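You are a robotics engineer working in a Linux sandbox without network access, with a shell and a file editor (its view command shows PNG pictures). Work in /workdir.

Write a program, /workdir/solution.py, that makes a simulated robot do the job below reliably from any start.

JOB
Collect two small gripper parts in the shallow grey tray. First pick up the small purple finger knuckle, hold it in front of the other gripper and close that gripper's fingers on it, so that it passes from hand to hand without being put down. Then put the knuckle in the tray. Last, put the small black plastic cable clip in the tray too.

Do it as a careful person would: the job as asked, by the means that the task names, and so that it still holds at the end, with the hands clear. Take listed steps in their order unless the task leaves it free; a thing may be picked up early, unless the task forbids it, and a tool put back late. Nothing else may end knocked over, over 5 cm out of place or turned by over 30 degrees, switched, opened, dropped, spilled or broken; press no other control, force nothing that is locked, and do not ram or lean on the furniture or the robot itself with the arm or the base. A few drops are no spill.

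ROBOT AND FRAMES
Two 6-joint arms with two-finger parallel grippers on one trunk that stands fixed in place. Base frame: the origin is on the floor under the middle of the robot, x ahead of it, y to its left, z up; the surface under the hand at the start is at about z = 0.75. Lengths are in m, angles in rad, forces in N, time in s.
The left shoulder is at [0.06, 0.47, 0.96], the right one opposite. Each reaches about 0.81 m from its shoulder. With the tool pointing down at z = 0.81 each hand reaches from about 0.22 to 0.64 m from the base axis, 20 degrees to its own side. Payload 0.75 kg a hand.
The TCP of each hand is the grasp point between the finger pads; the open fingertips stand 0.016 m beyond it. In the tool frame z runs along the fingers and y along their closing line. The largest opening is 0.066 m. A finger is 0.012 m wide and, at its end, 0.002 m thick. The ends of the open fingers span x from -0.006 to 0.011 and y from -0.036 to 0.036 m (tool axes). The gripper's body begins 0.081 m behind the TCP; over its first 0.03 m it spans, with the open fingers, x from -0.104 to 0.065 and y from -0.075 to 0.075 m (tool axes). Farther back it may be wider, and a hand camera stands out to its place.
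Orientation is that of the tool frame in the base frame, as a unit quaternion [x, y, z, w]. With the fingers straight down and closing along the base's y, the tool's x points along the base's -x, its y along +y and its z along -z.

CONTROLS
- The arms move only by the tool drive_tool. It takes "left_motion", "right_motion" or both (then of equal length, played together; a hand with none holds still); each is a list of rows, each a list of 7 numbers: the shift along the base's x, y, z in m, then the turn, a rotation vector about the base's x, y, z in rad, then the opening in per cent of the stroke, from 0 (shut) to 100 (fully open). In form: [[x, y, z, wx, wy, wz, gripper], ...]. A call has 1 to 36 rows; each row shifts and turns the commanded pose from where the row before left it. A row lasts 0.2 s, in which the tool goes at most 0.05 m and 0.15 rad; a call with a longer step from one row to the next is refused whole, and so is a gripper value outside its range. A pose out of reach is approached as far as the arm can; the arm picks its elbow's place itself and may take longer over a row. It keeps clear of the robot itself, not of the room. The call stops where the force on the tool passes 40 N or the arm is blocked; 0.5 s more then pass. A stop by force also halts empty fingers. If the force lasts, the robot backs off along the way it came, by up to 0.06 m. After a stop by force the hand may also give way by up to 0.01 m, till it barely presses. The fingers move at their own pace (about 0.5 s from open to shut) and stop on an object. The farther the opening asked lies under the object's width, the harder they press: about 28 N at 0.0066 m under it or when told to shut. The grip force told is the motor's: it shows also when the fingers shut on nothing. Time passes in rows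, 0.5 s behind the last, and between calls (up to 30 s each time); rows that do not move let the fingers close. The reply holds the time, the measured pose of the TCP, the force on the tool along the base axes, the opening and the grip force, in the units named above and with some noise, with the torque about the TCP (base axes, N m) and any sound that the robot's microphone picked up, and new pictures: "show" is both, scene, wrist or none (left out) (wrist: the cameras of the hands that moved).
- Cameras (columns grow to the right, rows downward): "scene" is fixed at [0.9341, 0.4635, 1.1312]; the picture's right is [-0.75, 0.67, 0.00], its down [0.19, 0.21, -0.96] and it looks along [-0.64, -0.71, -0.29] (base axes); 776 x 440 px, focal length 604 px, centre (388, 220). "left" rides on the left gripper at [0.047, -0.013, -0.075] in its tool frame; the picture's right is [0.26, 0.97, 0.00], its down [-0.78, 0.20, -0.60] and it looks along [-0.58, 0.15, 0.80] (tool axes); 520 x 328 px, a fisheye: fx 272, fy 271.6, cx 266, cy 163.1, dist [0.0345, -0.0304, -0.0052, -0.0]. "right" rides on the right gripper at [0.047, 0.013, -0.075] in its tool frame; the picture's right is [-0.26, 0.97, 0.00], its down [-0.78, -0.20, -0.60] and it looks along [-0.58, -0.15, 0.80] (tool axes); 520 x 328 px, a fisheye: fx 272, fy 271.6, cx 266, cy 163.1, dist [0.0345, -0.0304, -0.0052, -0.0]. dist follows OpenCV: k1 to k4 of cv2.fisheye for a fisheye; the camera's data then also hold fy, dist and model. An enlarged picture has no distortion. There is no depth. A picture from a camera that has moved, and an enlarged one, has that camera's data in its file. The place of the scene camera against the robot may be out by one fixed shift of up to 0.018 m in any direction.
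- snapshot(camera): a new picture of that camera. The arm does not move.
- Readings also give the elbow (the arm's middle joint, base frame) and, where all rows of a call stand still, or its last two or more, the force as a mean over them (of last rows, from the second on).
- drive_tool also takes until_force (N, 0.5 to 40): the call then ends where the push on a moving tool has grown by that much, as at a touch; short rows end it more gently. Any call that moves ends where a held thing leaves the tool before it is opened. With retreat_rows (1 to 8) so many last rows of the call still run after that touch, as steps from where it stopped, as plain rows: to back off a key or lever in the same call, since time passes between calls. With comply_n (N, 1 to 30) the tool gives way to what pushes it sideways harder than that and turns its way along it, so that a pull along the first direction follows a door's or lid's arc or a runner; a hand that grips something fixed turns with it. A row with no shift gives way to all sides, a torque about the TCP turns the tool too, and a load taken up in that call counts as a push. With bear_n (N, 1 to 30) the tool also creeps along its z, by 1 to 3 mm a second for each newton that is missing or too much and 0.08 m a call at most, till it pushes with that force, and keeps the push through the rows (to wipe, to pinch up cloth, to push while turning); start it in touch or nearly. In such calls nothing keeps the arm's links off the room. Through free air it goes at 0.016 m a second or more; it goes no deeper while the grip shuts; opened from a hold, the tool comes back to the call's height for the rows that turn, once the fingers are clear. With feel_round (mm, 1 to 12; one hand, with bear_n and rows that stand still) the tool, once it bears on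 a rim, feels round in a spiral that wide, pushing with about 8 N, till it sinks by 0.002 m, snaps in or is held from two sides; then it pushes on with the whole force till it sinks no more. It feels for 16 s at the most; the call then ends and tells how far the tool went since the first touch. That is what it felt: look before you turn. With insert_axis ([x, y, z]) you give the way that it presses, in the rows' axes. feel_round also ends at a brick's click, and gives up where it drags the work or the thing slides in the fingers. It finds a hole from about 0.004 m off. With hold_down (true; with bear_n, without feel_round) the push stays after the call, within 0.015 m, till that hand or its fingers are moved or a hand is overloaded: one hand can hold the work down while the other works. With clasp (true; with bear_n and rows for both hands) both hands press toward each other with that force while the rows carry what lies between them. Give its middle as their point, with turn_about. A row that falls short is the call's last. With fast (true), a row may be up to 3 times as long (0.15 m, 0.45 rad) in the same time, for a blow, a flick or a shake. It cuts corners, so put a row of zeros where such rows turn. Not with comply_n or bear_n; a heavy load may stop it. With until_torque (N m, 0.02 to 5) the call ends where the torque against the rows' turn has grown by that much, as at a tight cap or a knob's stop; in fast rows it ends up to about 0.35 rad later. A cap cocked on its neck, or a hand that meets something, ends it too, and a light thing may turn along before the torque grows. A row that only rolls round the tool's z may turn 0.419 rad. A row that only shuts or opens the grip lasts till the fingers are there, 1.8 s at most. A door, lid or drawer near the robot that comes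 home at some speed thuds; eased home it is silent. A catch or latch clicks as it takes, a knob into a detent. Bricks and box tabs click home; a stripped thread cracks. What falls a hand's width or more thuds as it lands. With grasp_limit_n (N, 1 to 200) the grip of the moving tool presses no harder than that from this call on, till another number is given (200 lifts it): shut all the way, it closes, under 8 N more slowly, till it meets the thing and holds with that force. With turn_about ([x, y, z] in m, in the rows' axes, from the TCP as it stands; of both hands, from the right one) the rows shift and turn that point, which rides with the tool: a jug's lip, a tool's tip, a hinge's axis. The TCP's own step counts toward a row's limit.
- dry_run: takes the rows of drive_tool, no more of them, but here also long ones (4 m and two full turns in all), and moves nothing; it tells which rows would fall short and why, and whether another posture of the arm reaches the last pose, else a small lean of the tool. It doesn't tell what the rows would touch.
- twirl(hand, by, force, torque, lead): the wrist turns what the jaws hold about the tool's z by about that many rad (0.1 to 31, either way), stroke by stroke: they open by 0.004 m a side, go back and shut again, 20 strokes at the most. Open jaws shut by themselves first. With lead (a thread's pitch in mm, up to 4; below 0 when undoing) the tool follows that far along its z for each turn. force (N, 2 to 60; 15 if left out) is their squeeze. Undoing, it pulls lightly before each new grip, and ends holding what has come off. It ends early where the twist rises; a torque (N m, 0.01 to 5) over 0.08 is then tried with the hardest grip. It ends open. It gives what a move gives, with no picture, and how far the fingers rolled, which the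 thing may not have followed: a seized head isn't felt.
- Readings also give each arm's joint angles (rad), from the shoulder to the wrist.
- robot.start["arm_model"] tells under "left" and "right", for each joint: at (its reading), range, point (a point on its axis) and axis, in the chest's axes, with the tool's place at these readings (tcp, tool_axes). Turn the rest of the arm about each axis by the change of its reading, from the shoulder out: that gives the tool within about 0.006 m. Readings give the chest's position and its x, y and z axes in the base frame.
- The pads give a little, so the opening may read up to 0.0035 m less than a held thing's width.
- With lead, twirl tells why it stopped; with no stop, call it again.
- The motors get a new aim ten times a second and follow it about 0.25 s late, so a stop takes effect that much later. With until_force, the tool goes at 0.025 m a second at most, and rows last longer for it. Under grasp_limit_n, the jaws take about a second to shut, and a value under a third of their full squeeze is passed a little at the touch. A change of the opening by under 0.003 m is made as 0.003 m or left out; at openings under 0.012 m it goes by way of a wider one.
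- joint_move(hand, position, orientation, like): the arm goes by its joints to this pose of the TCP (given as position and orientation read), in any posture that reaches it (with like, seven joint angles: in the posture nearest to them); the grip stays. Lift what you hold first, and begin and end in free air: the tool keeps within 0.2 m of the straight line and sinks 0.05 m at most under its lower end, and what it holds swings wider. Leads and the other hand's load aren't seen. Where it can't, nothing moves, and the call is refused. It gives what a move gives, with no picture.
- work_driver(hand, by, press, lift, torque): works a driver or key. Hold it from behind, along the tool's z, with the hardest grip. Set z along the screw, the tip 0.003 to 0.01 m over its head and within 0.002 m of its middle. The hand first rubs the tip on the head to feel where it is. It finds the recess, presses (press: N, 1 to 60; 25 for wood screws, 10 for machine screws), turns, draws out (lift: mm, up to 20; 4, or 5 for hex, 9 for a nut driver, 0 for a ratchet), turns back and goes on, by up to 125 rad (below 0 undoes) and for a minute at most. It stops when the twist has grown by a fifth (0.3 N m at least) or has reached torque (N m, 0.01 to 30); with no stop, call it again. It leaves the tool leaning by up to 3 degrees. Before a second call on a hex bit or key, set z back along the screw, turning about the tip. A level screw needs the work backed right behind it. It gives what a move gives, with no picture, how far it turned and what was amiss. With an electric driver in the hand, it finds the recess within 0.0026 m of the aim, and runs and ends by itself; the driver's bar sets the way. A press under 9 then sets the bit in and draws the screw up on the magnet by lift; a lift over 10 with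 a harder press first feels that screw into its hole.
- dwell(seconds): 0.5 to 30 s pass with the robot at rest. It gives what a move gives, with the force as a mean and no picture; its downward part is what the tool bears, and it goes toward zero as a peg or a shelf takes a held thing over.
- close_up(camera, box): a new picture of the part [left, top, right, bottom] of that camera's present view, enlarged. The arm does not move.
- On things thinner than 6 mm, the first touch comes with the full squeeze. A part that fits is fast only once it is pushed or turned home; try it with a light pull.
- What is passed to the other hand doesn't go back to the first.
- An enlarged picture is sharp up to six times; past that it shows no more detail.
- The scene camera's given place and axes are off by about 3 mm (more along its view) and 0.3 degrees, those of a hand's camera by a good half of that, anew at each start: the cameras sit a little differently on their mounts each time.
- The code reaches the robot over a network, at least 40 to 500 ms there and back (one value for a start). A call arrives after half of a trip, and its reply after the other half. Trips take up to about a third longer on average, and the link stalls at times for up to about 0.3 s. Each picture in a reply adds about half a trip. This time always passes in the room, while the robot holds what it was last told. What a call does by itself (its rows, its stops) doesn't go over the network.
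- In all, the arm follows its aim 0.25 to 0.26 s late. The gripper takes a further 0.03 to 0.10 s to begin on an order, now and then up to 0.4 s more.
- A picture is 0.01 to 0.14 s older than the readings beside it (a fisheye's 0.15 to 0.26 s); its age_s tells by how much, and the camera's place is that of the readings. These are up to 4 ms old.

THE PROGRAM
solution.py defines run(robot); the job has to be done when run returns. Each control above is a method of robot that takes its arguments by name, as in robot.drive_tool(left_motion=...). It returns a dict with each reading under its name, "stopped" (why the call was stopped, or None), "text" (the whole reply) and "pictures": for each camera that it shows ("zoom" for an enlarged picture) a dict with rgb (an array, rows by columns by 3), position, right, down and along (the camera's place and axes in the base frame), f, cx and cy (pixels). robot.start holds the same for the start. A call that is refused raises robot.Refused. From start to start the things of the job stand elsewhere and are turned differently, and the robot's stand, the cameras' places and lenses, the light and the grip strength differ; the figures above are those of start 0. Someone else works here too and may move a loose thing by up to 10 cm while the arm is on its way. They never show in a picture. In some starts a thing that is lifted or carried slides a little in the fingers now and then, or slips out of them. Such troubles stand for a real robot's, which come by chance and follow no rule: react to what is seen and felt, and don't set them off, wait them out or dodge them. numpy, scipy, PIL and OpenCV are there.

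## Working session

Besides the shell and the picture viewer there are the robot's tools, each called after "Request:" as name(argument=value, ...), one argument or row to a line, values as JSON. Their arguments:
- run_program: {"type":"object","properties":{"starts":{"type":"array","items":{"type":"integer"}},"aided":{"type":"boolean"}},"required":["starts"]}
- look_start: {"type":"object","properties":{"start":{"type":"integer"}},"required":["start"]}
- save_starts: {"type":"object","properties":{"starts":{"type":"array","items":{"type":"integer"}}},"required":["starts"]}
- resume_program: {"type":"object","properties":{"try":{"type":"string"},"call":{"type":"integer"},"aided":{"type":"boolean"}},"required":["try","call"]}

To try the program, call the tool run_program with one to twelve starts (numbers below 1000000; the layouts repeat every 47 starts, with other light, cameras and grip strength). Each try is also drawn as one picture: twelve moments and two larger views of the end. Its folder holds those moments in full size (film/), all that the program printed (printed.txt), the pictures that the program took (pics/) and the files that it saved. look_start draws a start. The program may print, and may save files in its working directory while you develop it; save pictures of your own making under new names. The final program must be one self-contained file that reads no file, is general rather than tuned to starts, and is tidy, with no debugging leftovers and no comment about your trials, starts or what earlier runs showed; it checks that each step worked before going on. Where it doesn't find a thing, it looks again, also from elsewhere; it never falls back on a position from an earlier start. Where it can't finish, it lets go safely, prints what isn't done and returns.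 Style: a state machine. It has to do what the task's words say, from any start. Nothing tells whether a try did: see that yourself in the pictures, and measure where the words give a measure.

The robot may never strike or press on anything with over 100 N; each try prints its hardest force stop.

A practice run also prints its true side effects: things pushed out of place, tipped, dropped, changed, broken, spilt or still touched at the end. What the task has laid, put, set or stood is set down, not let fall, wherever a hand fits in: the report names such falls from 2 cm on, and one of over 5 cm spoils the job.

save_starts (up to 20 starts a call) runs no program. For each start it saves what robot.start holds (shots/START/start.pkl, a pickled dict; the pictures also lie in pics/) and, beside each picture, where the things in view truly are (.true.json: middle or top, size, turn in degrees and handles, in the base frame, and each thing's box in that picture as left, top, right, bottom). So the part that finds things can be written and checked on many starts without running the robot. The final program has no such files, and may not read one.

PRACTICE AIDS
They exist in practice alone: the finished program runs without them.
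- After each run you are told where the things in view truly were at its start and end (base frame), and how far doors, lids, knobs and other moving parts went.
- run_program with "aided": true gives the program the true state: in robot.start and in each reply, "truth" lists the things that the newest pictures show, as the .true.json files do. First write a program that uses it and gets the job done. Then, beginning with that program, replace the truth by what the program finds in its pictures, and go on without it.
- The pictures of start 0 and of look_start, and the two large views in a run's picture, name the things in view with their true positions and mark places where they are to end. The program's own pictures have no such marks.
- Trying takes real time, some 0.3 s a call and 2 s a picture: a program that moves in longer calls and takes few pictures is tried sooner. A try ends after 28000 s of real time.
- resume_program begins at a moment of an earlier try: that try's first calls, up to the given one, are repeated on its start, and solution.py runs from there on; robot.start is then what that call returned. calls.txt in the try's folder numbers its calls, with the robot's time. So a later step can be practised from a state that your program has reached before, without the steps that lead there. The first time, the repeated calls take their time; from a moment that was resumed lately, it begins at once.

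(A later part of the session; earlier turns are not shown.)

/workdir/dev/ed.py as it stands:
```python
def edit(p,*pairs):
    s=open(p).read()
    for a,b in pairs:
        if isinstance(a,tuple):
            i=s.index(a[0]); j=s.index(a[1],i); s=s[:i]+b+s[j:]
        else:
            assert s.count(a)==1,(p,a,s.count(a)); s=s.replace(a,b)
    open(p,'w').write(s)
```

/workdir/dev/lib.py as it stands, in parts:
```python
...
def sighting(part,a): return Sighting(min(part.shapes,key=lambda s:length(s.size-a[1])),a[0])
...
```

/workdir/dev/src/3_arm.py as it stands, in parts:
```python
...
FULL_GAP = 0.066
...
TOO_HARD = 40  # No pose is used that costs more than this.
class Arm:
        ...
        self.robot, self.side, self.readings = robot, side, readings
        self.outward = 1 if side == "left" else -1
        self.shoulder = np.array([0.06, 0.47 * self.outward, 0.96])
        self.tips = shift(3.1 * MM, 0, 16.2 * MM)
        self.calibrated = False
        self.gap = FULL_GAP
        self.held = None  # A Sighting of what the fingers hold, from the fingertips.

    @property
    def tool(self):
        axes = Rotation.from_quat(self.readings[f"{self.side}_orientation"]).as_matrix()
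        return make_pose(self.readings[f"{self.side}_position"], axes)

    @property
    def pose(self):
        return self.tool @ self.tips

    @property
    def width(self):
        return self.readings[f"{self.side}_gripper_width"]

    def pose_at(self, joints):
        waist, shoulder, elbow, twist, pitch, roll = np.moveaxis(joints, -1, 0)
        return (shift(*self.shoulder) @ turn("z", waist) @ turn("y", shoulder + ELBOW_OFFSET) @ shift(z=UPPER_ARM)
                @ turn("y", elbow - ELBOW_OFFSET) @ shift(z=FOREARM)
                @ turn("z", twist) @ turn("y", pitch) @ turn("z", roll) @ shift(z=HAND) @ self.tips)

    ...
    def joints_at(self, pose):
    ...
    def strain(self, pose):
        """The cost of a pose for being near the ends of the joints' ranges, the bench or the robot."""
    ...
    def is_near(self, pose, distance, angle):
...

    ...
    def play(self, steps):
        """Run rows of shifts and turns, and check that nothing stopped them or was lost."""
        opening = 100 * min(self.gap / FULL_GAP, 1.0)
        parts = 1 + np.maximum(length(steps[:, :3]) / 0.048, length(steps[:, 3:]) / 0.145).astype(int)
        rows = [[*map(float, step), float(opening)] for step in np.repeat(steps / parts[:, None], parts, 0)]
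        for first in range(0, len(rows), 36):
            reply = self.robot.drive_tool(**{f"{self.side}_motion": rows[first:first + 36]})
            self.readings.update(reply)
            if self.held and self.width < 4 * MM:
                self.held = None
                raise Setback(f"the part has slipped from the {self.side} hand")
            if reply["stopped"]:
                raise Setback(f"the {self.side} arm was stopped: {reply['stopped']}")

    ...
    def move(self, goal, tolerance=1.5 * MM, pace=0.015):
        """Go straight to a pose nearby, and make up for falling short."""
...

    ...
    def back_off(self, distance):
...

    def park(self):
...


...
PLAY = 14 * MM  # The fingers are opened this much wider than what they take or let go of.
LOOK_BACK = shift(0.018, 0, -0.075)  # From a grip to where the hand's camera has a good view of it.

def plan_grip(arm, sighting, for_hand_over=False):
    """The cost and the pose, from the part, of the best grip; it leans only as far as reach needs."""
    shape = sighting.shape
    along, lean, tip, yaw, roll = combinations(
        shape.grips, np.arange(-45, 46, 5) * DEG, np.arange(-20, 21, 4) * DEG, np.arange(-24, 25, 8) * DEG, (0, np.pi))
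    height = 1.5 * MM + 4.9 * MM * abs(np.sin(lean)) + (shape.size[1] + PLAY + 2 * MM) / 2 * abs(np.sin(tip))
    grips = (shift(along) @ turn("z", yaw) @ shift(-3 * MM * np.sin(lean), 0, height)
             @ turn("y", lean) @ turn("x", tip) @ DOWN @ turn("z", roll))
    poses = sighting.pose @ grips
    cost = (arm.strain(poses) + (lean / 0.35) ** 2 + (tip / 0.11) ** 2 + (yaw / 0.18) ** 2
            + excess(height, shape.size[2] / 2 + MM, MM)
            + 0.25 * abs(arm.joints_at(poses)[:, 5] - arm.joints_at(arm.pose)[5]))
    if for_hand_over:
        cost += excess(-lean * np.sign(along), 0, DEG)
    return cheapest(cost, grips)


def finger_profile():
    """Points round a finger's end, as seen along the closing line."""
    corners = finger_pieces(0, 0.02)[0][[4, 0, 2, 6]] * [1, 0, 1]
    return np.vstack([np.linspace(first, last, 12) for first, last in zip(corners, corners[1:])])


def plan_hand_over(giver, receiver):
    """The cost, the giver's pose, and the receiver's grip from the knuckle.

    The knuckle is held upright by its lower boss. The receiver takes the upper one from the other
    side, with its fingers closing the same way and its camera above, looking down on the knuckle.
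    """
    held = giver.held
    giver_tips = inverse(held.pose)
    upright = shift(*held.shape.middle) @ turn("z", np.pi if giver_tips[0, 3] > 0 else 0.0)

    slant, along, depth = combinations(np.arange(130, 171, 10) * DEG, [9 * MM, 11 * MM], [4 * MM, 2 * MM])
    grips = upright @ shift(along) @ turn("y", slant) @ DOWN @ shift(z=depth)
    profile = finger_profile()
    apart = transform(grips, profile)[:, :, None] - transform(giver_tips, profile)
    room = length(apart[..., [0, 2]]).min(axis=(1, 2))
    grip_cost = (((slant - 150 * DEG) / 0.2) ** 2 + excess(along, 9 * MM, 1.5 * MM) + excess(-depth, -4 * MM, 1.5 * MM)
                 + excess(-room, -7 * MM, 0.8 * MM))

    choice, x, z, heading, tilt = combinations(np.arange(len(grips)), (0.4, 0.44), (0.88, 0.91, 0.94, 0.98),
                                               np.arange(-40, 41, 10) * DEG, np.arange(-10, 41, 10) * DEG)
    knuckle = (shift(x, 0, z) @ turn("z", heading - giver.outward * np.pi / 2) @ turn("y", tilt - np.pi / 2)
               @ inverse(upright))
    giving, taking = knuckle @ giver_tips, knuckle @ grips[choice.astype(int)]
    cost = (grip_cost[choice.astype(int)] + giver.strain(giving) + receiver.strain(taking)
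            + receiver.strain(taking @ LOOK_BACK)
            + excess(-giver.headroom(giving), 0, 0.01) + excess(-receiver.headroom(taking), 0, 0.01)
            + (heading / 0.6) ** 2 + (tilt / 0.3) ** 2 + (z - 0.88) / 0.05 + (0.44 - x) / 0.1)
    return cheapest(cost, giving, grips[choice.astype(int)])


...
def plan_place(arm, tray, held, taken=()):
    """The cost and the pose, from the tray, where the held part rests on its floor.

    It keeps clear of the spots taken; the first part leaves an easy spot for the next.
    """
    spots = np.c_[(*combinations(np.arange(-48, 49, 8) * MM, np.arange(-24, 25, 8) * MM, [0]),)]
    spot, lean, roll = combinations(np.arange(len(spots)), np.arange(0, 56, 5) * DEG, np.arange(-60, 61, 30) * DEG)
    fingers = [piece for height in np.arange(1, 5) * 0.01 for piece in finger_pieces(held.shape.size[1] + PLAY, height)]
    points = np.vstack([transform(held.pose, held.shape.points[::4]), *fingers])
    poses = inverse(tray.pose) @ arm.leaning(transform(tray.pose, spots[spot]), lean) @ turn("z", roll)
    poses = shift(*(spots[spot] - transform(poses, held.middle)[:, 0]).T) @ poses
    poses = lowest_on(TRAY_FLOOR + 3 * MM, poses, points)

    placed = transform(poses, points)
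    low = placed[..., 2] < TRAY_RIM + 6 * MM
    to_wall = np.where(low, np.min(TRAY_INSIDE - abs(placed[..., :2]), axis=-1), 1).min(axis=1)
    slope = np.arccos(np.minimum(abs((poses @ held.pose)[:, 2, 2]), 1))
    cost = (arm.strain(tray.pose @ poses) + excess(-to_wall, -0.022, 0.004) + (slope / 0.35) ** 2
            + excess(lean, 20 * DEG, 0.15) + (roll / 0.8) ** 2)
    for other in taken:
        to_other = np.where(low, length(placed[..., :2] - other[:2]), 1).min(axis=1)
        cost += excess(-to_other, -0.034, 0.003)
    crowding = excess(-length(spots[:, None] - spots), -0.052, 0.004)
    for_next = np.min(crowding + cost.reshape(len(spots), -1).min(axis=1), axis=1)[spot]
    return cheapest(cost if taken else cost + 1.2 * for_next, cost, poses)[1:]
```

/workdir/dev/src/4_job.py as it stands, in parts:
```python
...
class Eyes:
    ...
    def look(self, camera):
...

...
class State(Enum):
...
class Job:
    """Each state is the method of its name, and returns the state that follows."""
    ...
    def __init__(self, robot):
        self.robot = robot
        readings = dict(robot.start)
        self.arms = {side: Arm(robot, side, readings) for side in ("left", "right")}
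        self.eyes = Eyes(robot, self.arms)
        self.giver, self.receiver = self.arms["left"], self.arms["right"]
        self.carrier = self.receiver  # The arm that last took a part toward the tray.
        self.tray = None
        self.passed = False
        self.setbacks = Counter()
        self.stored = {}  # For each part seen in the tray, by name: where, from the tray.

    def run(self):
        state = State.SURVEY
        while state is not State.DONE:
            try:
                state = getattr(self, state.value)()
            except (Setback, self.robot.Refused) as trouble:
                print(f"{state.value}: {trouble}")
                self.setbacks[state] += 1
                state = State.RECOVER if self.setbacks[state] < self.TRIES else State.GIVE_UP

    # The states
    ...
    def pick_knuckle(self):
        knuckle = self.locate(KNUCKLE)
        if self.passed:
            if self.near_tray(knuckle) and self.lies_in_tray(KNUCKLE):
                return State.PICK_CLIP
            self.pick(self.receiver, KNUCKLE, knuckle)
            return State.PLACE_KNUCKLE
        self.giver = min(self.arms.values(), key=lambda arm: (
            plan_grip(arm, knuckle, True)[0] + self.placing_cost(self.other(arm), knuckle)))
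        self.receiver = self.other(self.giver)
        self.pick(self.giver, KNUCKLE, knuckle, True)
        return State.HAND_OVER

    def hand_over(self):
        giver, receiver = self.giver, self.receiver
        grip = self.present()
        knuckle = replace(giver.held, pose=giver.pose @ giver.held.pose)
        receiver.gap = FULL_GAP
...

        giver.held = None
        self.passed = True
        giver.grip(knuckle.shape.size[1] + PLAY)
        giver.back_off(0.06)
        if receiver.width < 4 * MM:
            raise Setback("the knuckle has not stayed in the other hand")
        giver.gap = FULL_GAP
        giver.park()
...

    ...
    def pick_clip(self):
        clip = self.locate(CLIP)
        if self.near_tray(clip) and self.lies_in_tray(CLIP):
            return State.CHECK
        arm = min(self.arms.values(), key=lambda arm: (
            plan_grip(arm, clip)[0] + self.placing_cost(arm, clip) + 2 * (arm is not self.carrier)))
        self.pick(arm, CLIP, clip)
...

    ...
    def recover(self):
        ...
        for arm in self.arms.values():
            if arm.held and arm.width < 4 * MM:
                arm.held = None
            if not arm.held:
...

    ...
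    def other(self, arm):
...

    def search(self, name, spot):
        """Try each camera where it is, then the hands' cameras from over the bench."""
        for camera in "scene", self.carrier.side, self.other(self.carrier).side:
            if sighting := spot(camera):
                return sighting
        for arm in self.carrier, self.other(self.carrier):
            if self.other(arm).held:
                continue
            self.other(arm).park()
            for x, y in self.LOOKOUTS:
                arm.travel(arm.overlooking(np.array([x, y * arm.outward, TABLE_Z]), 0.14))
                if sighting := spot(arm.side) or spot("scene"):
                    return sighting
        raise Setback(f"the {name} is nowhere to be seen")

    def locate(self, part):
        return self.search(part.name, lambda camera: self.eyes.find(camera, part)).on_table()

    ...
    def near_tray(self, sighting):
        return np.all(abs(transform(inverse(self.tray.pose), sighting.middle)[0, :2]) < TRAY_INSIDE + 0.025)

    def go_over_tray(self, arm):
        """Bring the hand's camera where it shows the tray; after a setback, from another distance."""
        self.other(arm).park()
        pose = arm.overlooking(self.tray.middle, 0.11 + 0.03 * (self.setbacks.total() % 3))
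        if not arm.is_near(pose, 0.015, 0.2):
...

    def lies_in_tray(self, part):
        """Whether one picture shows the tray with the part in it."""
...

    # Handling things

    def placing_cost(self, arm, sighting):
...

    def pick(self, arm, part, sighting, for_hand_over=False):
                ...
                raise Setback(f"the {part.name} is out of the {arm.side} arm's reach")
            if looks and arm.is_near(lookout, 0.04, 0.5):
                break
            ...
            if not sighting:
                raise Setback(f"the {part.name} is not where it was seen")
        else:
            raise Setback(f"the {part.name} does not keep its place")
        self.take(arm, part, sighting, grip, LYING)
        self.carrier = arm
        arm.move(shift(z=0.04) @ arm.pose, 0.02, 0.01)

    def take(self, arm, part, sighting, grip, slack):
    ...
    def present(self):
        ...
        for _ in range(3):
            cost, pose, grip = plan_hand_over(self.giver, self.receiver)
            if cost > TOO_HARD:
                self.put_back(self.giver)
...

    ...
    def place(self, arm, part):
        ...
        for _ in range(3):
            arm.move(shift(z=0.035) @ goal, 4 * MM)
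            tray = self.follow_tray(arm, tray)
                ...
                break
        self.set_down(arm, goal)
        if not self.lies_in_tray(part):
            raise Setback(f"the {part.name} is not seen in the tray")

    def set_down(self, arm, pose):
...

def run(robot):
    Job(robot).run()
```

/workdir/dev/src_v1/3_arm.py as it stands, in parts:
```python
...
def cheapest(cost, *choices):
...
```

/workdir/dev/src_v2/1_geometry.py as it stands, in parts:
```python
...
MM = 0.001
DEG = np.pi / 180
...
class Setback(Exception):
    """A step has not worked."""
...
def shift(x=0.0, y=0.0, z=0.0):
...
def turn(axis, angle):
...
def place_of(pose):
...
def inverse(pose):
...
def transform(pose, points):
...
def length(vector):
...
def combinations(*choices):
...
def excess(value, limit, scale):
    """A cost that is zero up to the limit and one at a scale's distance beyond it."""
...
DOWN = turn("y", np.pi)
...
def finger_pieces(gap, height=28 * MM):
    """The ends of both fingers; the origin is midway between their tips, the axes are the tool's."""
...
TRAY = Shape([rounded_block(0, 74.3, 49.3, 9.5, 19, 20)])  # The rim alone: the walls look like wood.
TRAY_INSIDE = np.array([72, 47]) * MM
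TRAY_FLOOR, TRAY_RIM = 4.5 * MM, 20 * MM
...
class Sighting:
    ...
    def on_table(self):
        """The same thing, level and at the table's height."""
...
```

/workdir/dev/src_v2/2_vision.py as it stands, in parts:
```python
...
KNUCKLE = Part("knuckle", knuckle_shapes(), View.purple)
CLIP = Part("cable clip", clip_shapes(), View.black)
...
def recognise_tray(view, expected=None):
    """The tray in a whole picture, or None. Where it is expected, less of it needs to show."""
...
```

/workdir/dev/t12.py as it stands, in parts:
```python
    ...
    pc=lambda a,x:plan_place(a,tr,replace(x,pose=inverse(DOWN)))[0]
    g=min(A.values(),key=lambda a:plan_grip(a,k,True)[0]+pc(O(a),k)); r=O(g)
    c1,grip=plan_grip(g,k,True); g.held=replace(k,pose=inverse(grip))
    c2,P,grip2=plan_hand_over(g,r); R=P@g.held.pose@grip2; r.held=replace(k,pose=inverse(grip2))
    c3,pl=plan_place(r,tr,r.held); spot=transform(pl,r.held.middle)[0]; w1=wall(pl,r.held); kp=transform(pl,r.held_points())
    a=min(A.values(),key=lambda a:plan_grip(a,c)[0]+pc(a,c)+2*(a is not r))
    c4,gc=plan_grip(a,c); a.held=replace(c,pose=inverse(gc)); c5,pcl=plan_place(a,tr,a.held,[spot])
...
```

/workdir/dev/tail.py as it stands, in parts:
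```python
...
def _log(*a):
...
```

```bash
cd /workdir/dev; python - <<'EOF'
import glob,re
import numpy as np
first=[];second=[];d=[]
for f in sorted(glob.glob('/workdir/runs/01[01]*/log.txt')):
    L=open(f).read().split('\n'); st=None; k=0; prev=None
    for l in L:
        if 'STATE' in l: st=l.split()[-1]; k=0
        if 'lies_in_tray' in l: st=None
        if st and st.startswith('place') and 'recognise_tray' in l:
            m=re.search(r'm([01]\.\d+) \[(.*?)\]',l); v=float(m.group(1)) if m else 0
            p=np.array(m.group(2).split(),float) if m else None
            (first if k==0 else second).append((v,f.split('/')[3][4:],st[6:]))
            if k and p is not None and prev is not None: d.append(p-prev)
            prev=p; k+=1
print('first',sorted(first)[:8]); print('second',sorted(second)[:14]); d=np.array(d); print(d.mean(0),d.std(0),abs(d).max(0))
EOF
```

```text
first [(0, 'start95', 'knuckle'), (0.45, 'start58', 'knuckle'), (0.48, 'start118', 'knuckle'), (0.51, 'start104', 'knuckle'), (0.51, 'start67', 'clip'), (0.51, 'start95', 'clip'), (0.51, 'start95', 'knuckle'), (0.52, 'start96', 'knuckle')]
second [(0.29, 'start96', 'knuckle'), (0.31, 'start99', 'knuckle'), (0.33, 'start104', 'knuckle'), (0.34, 'start67', 'clip'), (0.34, 'start67', 'knuckle'), (0.34, 'start95', 'knuckle'), (0.36, 'start118', 'knuckle'), (0.36, 'start121', 'clip'), (0.36, 'start121', 'clip'), (0.36, 'start58', 'knuckle'), (0.36, 'start63', 'knuckle'), (0.37, 'start99', 'clip'), (0.38, 'start104', 'knuckle'), (0.38, 'start122', 'clip')]
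[0.43170732 0.82439024 1.03902439] [3.14118504 3.83499804 1.12377371] [10.4  9.5  3.8]
```

```bash
cd /workdir/dev; python - <<'EOF'
from ed import edit
edit('src/3_arm.py',
(("def plan_grip(arm, sighting","def finger_profile():"),
'''def open_fingers(part):
    """Points all over the ends of the fingers, as they are opened for a part of this shape."""
    heights = np.arange(1, 7) * 6 * MM
    return np.unique(np.vstack([finger_pieces(part.size[1] + PLAY, height) for height in heights]).reshape(-1, 3), axis=0)


def room_in_tray(points, taken, inside=True):
    """How far sets of points, given from the tray, stay from its walls and from the spots taken."""
    to_wall = np.min(TRAY_INSIDE - abs(points[..., :2]), axis=-1) if inside else np.max(
        abs(points[..., :2]) - TRAY.size[:2] / 2, axis=-1)
    to_taken = np.min([np.ones_like(to_wall)] + [length(points[..., :2] - spot[:2]) for spot in taken], axis=0)
    low = points[..., 2] < TRAY_RIM + 6 * MM
    return np.where(low, to_wall, 1).min(axis=-1), np.where(low, to_taken, 1).min(axis=-1)


def plan_grip(arm, sighting, tray, taken=(), for_hand_over=False):
    """The cost and the pose, from the part, of the best grip; it leans only as far as it has to."""
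    shape = sighting.shape
    along, lean, tip, yaw, roll = combinations(
        shape.grips, np.arange(-45, 46, 5) * DEG, np.arange(-20, 21, 4) * DEG, np.arange(-24, 25, 8) * DEG, (0, np.pi))
    height = 1.5 * MM + 4.9 * MM * abs(np.sin(lean)) + (shape.size[1] + PLAY + 2 * MM) / 2 * abs(np.sin(tip))
    grips = (shift(along) @ turn("z", yaw) @ shift(-3 * MM * np.sin(lean), 0, height)
             @ turn("y", lean) @ turn("x", tip) @ DOWN @ turn("z", roll))
    poses = sighting.pose @ grips
    from_tray = inverse(tray.on_table().pose) @ sighting.on_table().pose
    inside = np.all(abs(place_of(from_tray)[:2]) < TRAY_INSIDE)
    fingers = transform(shift(z=inside * TRAY_FLOOR) @ from_tray @ grips, open_fingers(shape))
    to_wall, to_taken = room_in_tray(fingers, taken, inside)
    cost = (arm.strain(poses) + (lean / 0.35) ** 2 + (tip / 0.11) ** 2 + (yaw / 0.18) ** 2
            + excess(height, shape.size[2] / 2 + MM, MM)
            + excess(-to_wall, -3 * MM, 1.5 * MM) + excess(-to_taken, -20 * MM, 1.5 * MM)
            + 0.25 * abs(arm.joints_at(poses)[:, 5] - arm.joints_at(arm.pose)[5]))
    if for_hand_over:
        cost += excess(-lean * np.sign(along), 0, DEG)
    return cheapest(cost, grips)


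'''),
("def plan_hand_over(giver, receiver):","def plan_hand_over(giver, receiver, best_heading):"),
("+ (heading / 0.6) ** 2 +","+ ((heading - best_heading) / 0.6) ** 2 +"),
(("    fingers = [piece for height in np.arange(1, 5)","    poses = inverse(tray.pose) @ arm.leaning"),
"    points = np.vstack([transform(held.pose, held.shape.points[::4]), open_fingers(held.shape)])\n"),
(("    placed = transform(poses, points)\n","    crowding = "),
'''    to_wall, to_taken = room_in_tray(transform(poses, points), taken)
    slope = np.arccos(np.minimum(abs((poses @ held.pose)[:, 2, 2]), 1))
    cost = (arm.strain(tray.pose @ poses) + (slope / 0.35) ** 2 + excess(lean, 20 * DEG, 0.15) + (roll / 0.8) ** 2
            + excess(-to_wall, -20 * MM, 4 * MM) + excess(-to_taken, -34 * MM, 3 * MM))
'''))
edit('src/4_job.py',
('''        self.setbacks = Counter()
        self.stored = {}  # For each part seen in the tray, by name: where, from the tray.

    def run(self):
        state = State.SURVEY
        while state is not State.DONE:
            try:
                state = getattr(self, state.value)()
            except (Setback, self.robot.Refused) as trouble:
                print(f"{state.value}: {trouble}")
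                self.setbacks[state] += 1
                state = State.RECOVER if self.setbacks[state] < self.TRIES else State.GIVE_UP
''','''        self.released = set()  # The names of the parts that were last let go on the tray's floor.
        self.stored = {}  # For each part seen in the tray, by name: where, from the tray.
        self.state = State.SURVEY
        self.setbacks = Counter()

    def run(self):
        while self.state is not State.DONE:
            try:
                self.state = getattr(self, self.state.value)()
            except (Setback, self.robot.Refused) as trouble:
                print(f"{self.state.value}: {trouble}")
                self.setbacks[self.state] += 1
                self.state = State.RECOVER if self.failures < self.TRIES else State.GIVE_UP

    @property
    def failures(self):
        return self.setbacks[self.state]

    def vary(self, *ways):
        """One of the ways to do a thing: the first, and the next after each setback of this state."""
        return ways[self.failures % len(ways)]
'''),
(("        knuckle = self.locate(KNUCKLE)\n        if self.passed:","        self.receiver = self.other(self.giver)"),
'''        if self.passed:
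            if self.may_stay(KNUCKLE):
                return State.PICK_CLIP
            self.pick(self.receiver, KNUCKLE, self.locate(KNUCKLE))
            return State.PLACE_KNUCKLE
        knuckle = self.locate(KNUCKLE)
        self.giver = min(self.arms.values(), key=lambda arm: (
            plan_grip(arm, knuckle, self.tray, for_hand_over=True)[0] + self.placing_cost(self.other(arm), knuckle)))
'''),
('''        giver.held = None
        self.passed = True
        giver.grip(knuckle.shape.size[1] + PLAY)
        giver.back_off(0.06)
        if receiver.width < 4 * MM:
            raise Setback("the knuckle has not stayed in the other hand")
        giver.gap''','''        giver.held = None
        giver.grip(knuckle.shape.size[1] + PLAY)
        if receiver.is_empty:
            raise Setback("the knuckle has not stayed in the other hand")
        self.passed = True
        giver.back_off(0.06)
        giver.gap'''),
('''        clip = self.locate(CLIP)
        if self.near_tray(clip) and self.lies_in_tray(CLIP):
            return State.CHECK
''','''        if self.may_stay(CLIP):
            return State.CHECK
        clip = self.locate(CLIP)
'''),
("plan_grip(arm, clip)[0]","plan_grip(arm, clip, self.tray)[0]"),
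("            if arm.held and arm.width < 4 * MM:\n","            if arm.is_empty:\n"),
('''        for camera in "scene", self.carrier.side, self.other(self.carrier).side:
            if sighting := spot(camera):
                return sighting
''','''        scene = self.vary(["scene"], ["scene"], [])
        for camera in *scene, self.carrier.side, self.other(self.carrier).side:
            if sighting := spot(camera):
                return sighting
'''),
('''                if sighting := spot(arm.side) or spot("scene"):
                    return sighting
''','''                for camera in arm.side, *scene:
                    if sighting := spot(camera):
                        return sighting
'''),
('''        """Bring the hand's camera where it shows the tray; after a setback, from another distance."""
''',''),
("0.11 + 0.03 * (self.setbacks.total() % 3))","self.vary(0.14, 0.17, 0.11))"),
('''    # Handling things
''','''    def may_stay(self, part):
        """Whether the part lies in the tray, set down there or fallen where it cannot be taken."""
        return (part.name in self.released or self.failures > 2) and self.lies_in_tray(part)

    # Handling things
'''),
(("        self.other(arm).park()\n        arm.gap = FULL_GAP\n        for looks","            if looks and arm.is_near(lookout"),
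'''        self.other(arm).park()
        arm.gap = FULL_GAP
        for looks in range(4):
            cost, grip = plan_grip(arm, sighting, self.tray, self.stored.values(), for_hand_over)
            lookout = sighting.pose @ grip @ LOOK_BACK
            if looks and cost > TOO_HARD:
                raise Setback(f"the {arm.side} hand cannot get at the {part.name}")
'''),
('''                raise Setback(f"the {part.name} is not where it was seen")
        else:''','''                raise Setback(f"the {part.name} is not where it was seen")
            if self.near_tray(sighting):
                self.tray = (recognise_tray(self.eyes.look(arm.side), self.tray) or self.tray).on_table()
        else:'''),
("< TRAY_INSIDE + 0.025)","< TRAY_INSIDE + 0.04)"),
("        self.carrier = arm\n        arm.move(shift(z=0.04)","        self.carrier = arm\n        self.released.discard(part.name)\n        arm.move(shift(z=0.04)"),
("plan_hand_over(self.giver, self.receiver)\n            if cost > TOO_HARD:","plan_hand_over(self.giver, self.receiver, self.vary(0, 30 * DEG, -30 * DEG))\n            if cost > TOO_HARD or self.failures == 3:"),
("arm.move(shift(z=0.035) @ goal, 4 * MM)","arm.move(shift(z=self.vary(0.04, 0.06, 0.08)) @ goal, 4 * MM)"),
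('''        self.set_down(arm, goal)
        if not self.lies''','''        self.set_down(arm, goal)
        self.released.add(part.name)
        if not self.lies'''),
)
edit('src/3_arm.py',
('''    def pose_at(self, joints):''','''    @property
    def is_empty(self):
        return self.width < 4 * MM

    def pose_at(self, joints):'''),
("if self.held and self.width < 4 * MM:","if self.held and self.is_empty:"))
EOF
sed -i 's/plan_grip(a,k,True)/plan_grip(a,k,tr,(),True)/; s/plan_grip(g,k,True)/plan_grip(g,k,tr,(),True)/; s/plan_grip(a,c)/plan_grip(a,c,tr)/g; s/plan_hand_over(g,r)/plan_hand_over(g,r,0)/' t12.py; time python t12.py 4 17
```

```text
11 l r tray [654. -97.] K 9.9 tilt 40 st 581 wall 19 [-24.   0.] | C 3.6 tilt 30 st 561 wall 17 [40.  0.] dist 64 gap 34
13 l r tray [ 647. -128.] K 4.3 tilt 35 st 564 wall 16 [16.  0.] | C 2.5 tilt 25 st 567 wall 14 [-32.   8.] dist 49 gap 18
14 l r tray [620. -49.] K 5.9 tilt 35 st 572 wall 15 [32.  0.] | C 6.6 tilt 35 st 568 wall 17 [-16. -16.] dist 51 gap 20
17 l r tray [606. -57.] K 4.4 tilt 35 st 572 wall 19 [-32.   8.] | C 5.3 tilt 30 st 571 wall 20 [24.  0.] dist 57 gap 26
18 l r tray [ 505. -165.] K 0.6 tilt 15 st 457 wall 17 [24. -8.] | C 0.7 tilt  0 st 562 wall 19 [-16.   0.] dist 41 gap 15
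19 l r tray [621. -40.] K 9.8 tilt 40 st 573 wall 7 [16. -8.] | C 7.2 tilt 30 st 581 wall 16 [-32.   8.] dist 51 gap 30
26 l r tray [600. -35.] K 7.6 tilt 40 st 575 wall 16 [-24.   8.] | C 2.7 tilt 25 st 571 wall 17 [40.  0.] dist 65 gap 34
39 l r tray [631. -97.] K 5.6 tilt 35 st 574 wall 13 [-24.   0.] | C 2.4 tilt 25 st 562 wall 19 [40.  0.] dist 64 gap 37
41 l r tray [584. -37.] K 5.0 tilt 35 st 571 wall 16 [-32.   0.] | C 3.5 tilt 25 st 575 wall 17 [24.  0.] dist 56 gap 29
42 r r tray [558.  -4.] K 4.9 tilt 35 st 570 wall 14 [16.  0.] | C 3.8 tilt 25 st 575 wall 16 [-32.   8.] dist 49 gap 22
43 l r tray [ 636. -183.] K 1.4 tilt 30 st 563 wall 19 [-32.   0.] | C 4.3 tilt 10 st 564 wall 12 [40.  8.] dist 73 gap 44
46 l r tray [547.   1.] K 5.0 tilt 35 st 571 wall 13 [-40.  -8.] | C 4.2 tilt 25 st 571 wall 13 [24.  8.] dist 66 gap 36
real	0m36.878s
user	0m33.539s
sys	0m3.298s
```

```bash
cd /workdir/dev; sed -i 's/is_empty/shut_on_nothing/g' src/3_arm.py src/4_job.py; python - <<'EOF'
from ed import edit
edit('tail.py',("def run(robot):\n    job=_JOB[0]=Job(robot)\n",'''_FAULTS=set()
def _drop(arm,tag):
    if tag in _FAULTS and arm.held:
        _FAULTS.discard(tag); _log('  FAULT',tag,place_of(arm.pose)*1000); print('practice drop',tag)
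        arm.readings.update(arm.robot.drive_tool(**{arm.side+'_motion':[[0.]*6+[45.]]*3+[[0.]*6+[0.]]*5}))
_ch=Job.check_hold
def _ch2(self,arm,part):
    r=_ch(self,arm,part)
    if self.state is State.HAND_OVER and arm.pose[2,3]<0.83: _drop(arm,'A')
    if self.state is State.PLACE_KNUCKLE: _drop(arm,'D')
    if self.state is State.PLACE_CLIP: _drop(arm,'E')
    return r
Job.check_hold=_ch2
_tk=Job.take
def _tk2(self,arm,*a):
    if self.state is State.HAND_OVER: _drop(self.giver,'B')
    return _tk(self,arm,*a)
Job.take=_tk2
_pl=Job.place
def _pl2(self,arm,part):
    if part is KNUCKLE: _drop(arm,'C')
    return _pl(self,arm,part)
Job.place=_pl2
_sd=Job.set_down
def _sd2(self,arm,pose):
    if self.state is State.PLACE_CLIP: _drop(arm,'F')
    if self.state is State.PLACE_KNUCKLE: _drop(arm,'G')
    return _sd(self,arm,pose)
Job.set_down=_sd2
def run(robot):
    if 'truth' in robot.start: _FAULTS.update(['ADE','BCF','BGE'][int(abs(robot.start['left_position'][0])*1e4)%3])
    job=_JOB[0]=Job(robot)
'''))
EOF
python build.py
```

```text
1344 lines
```

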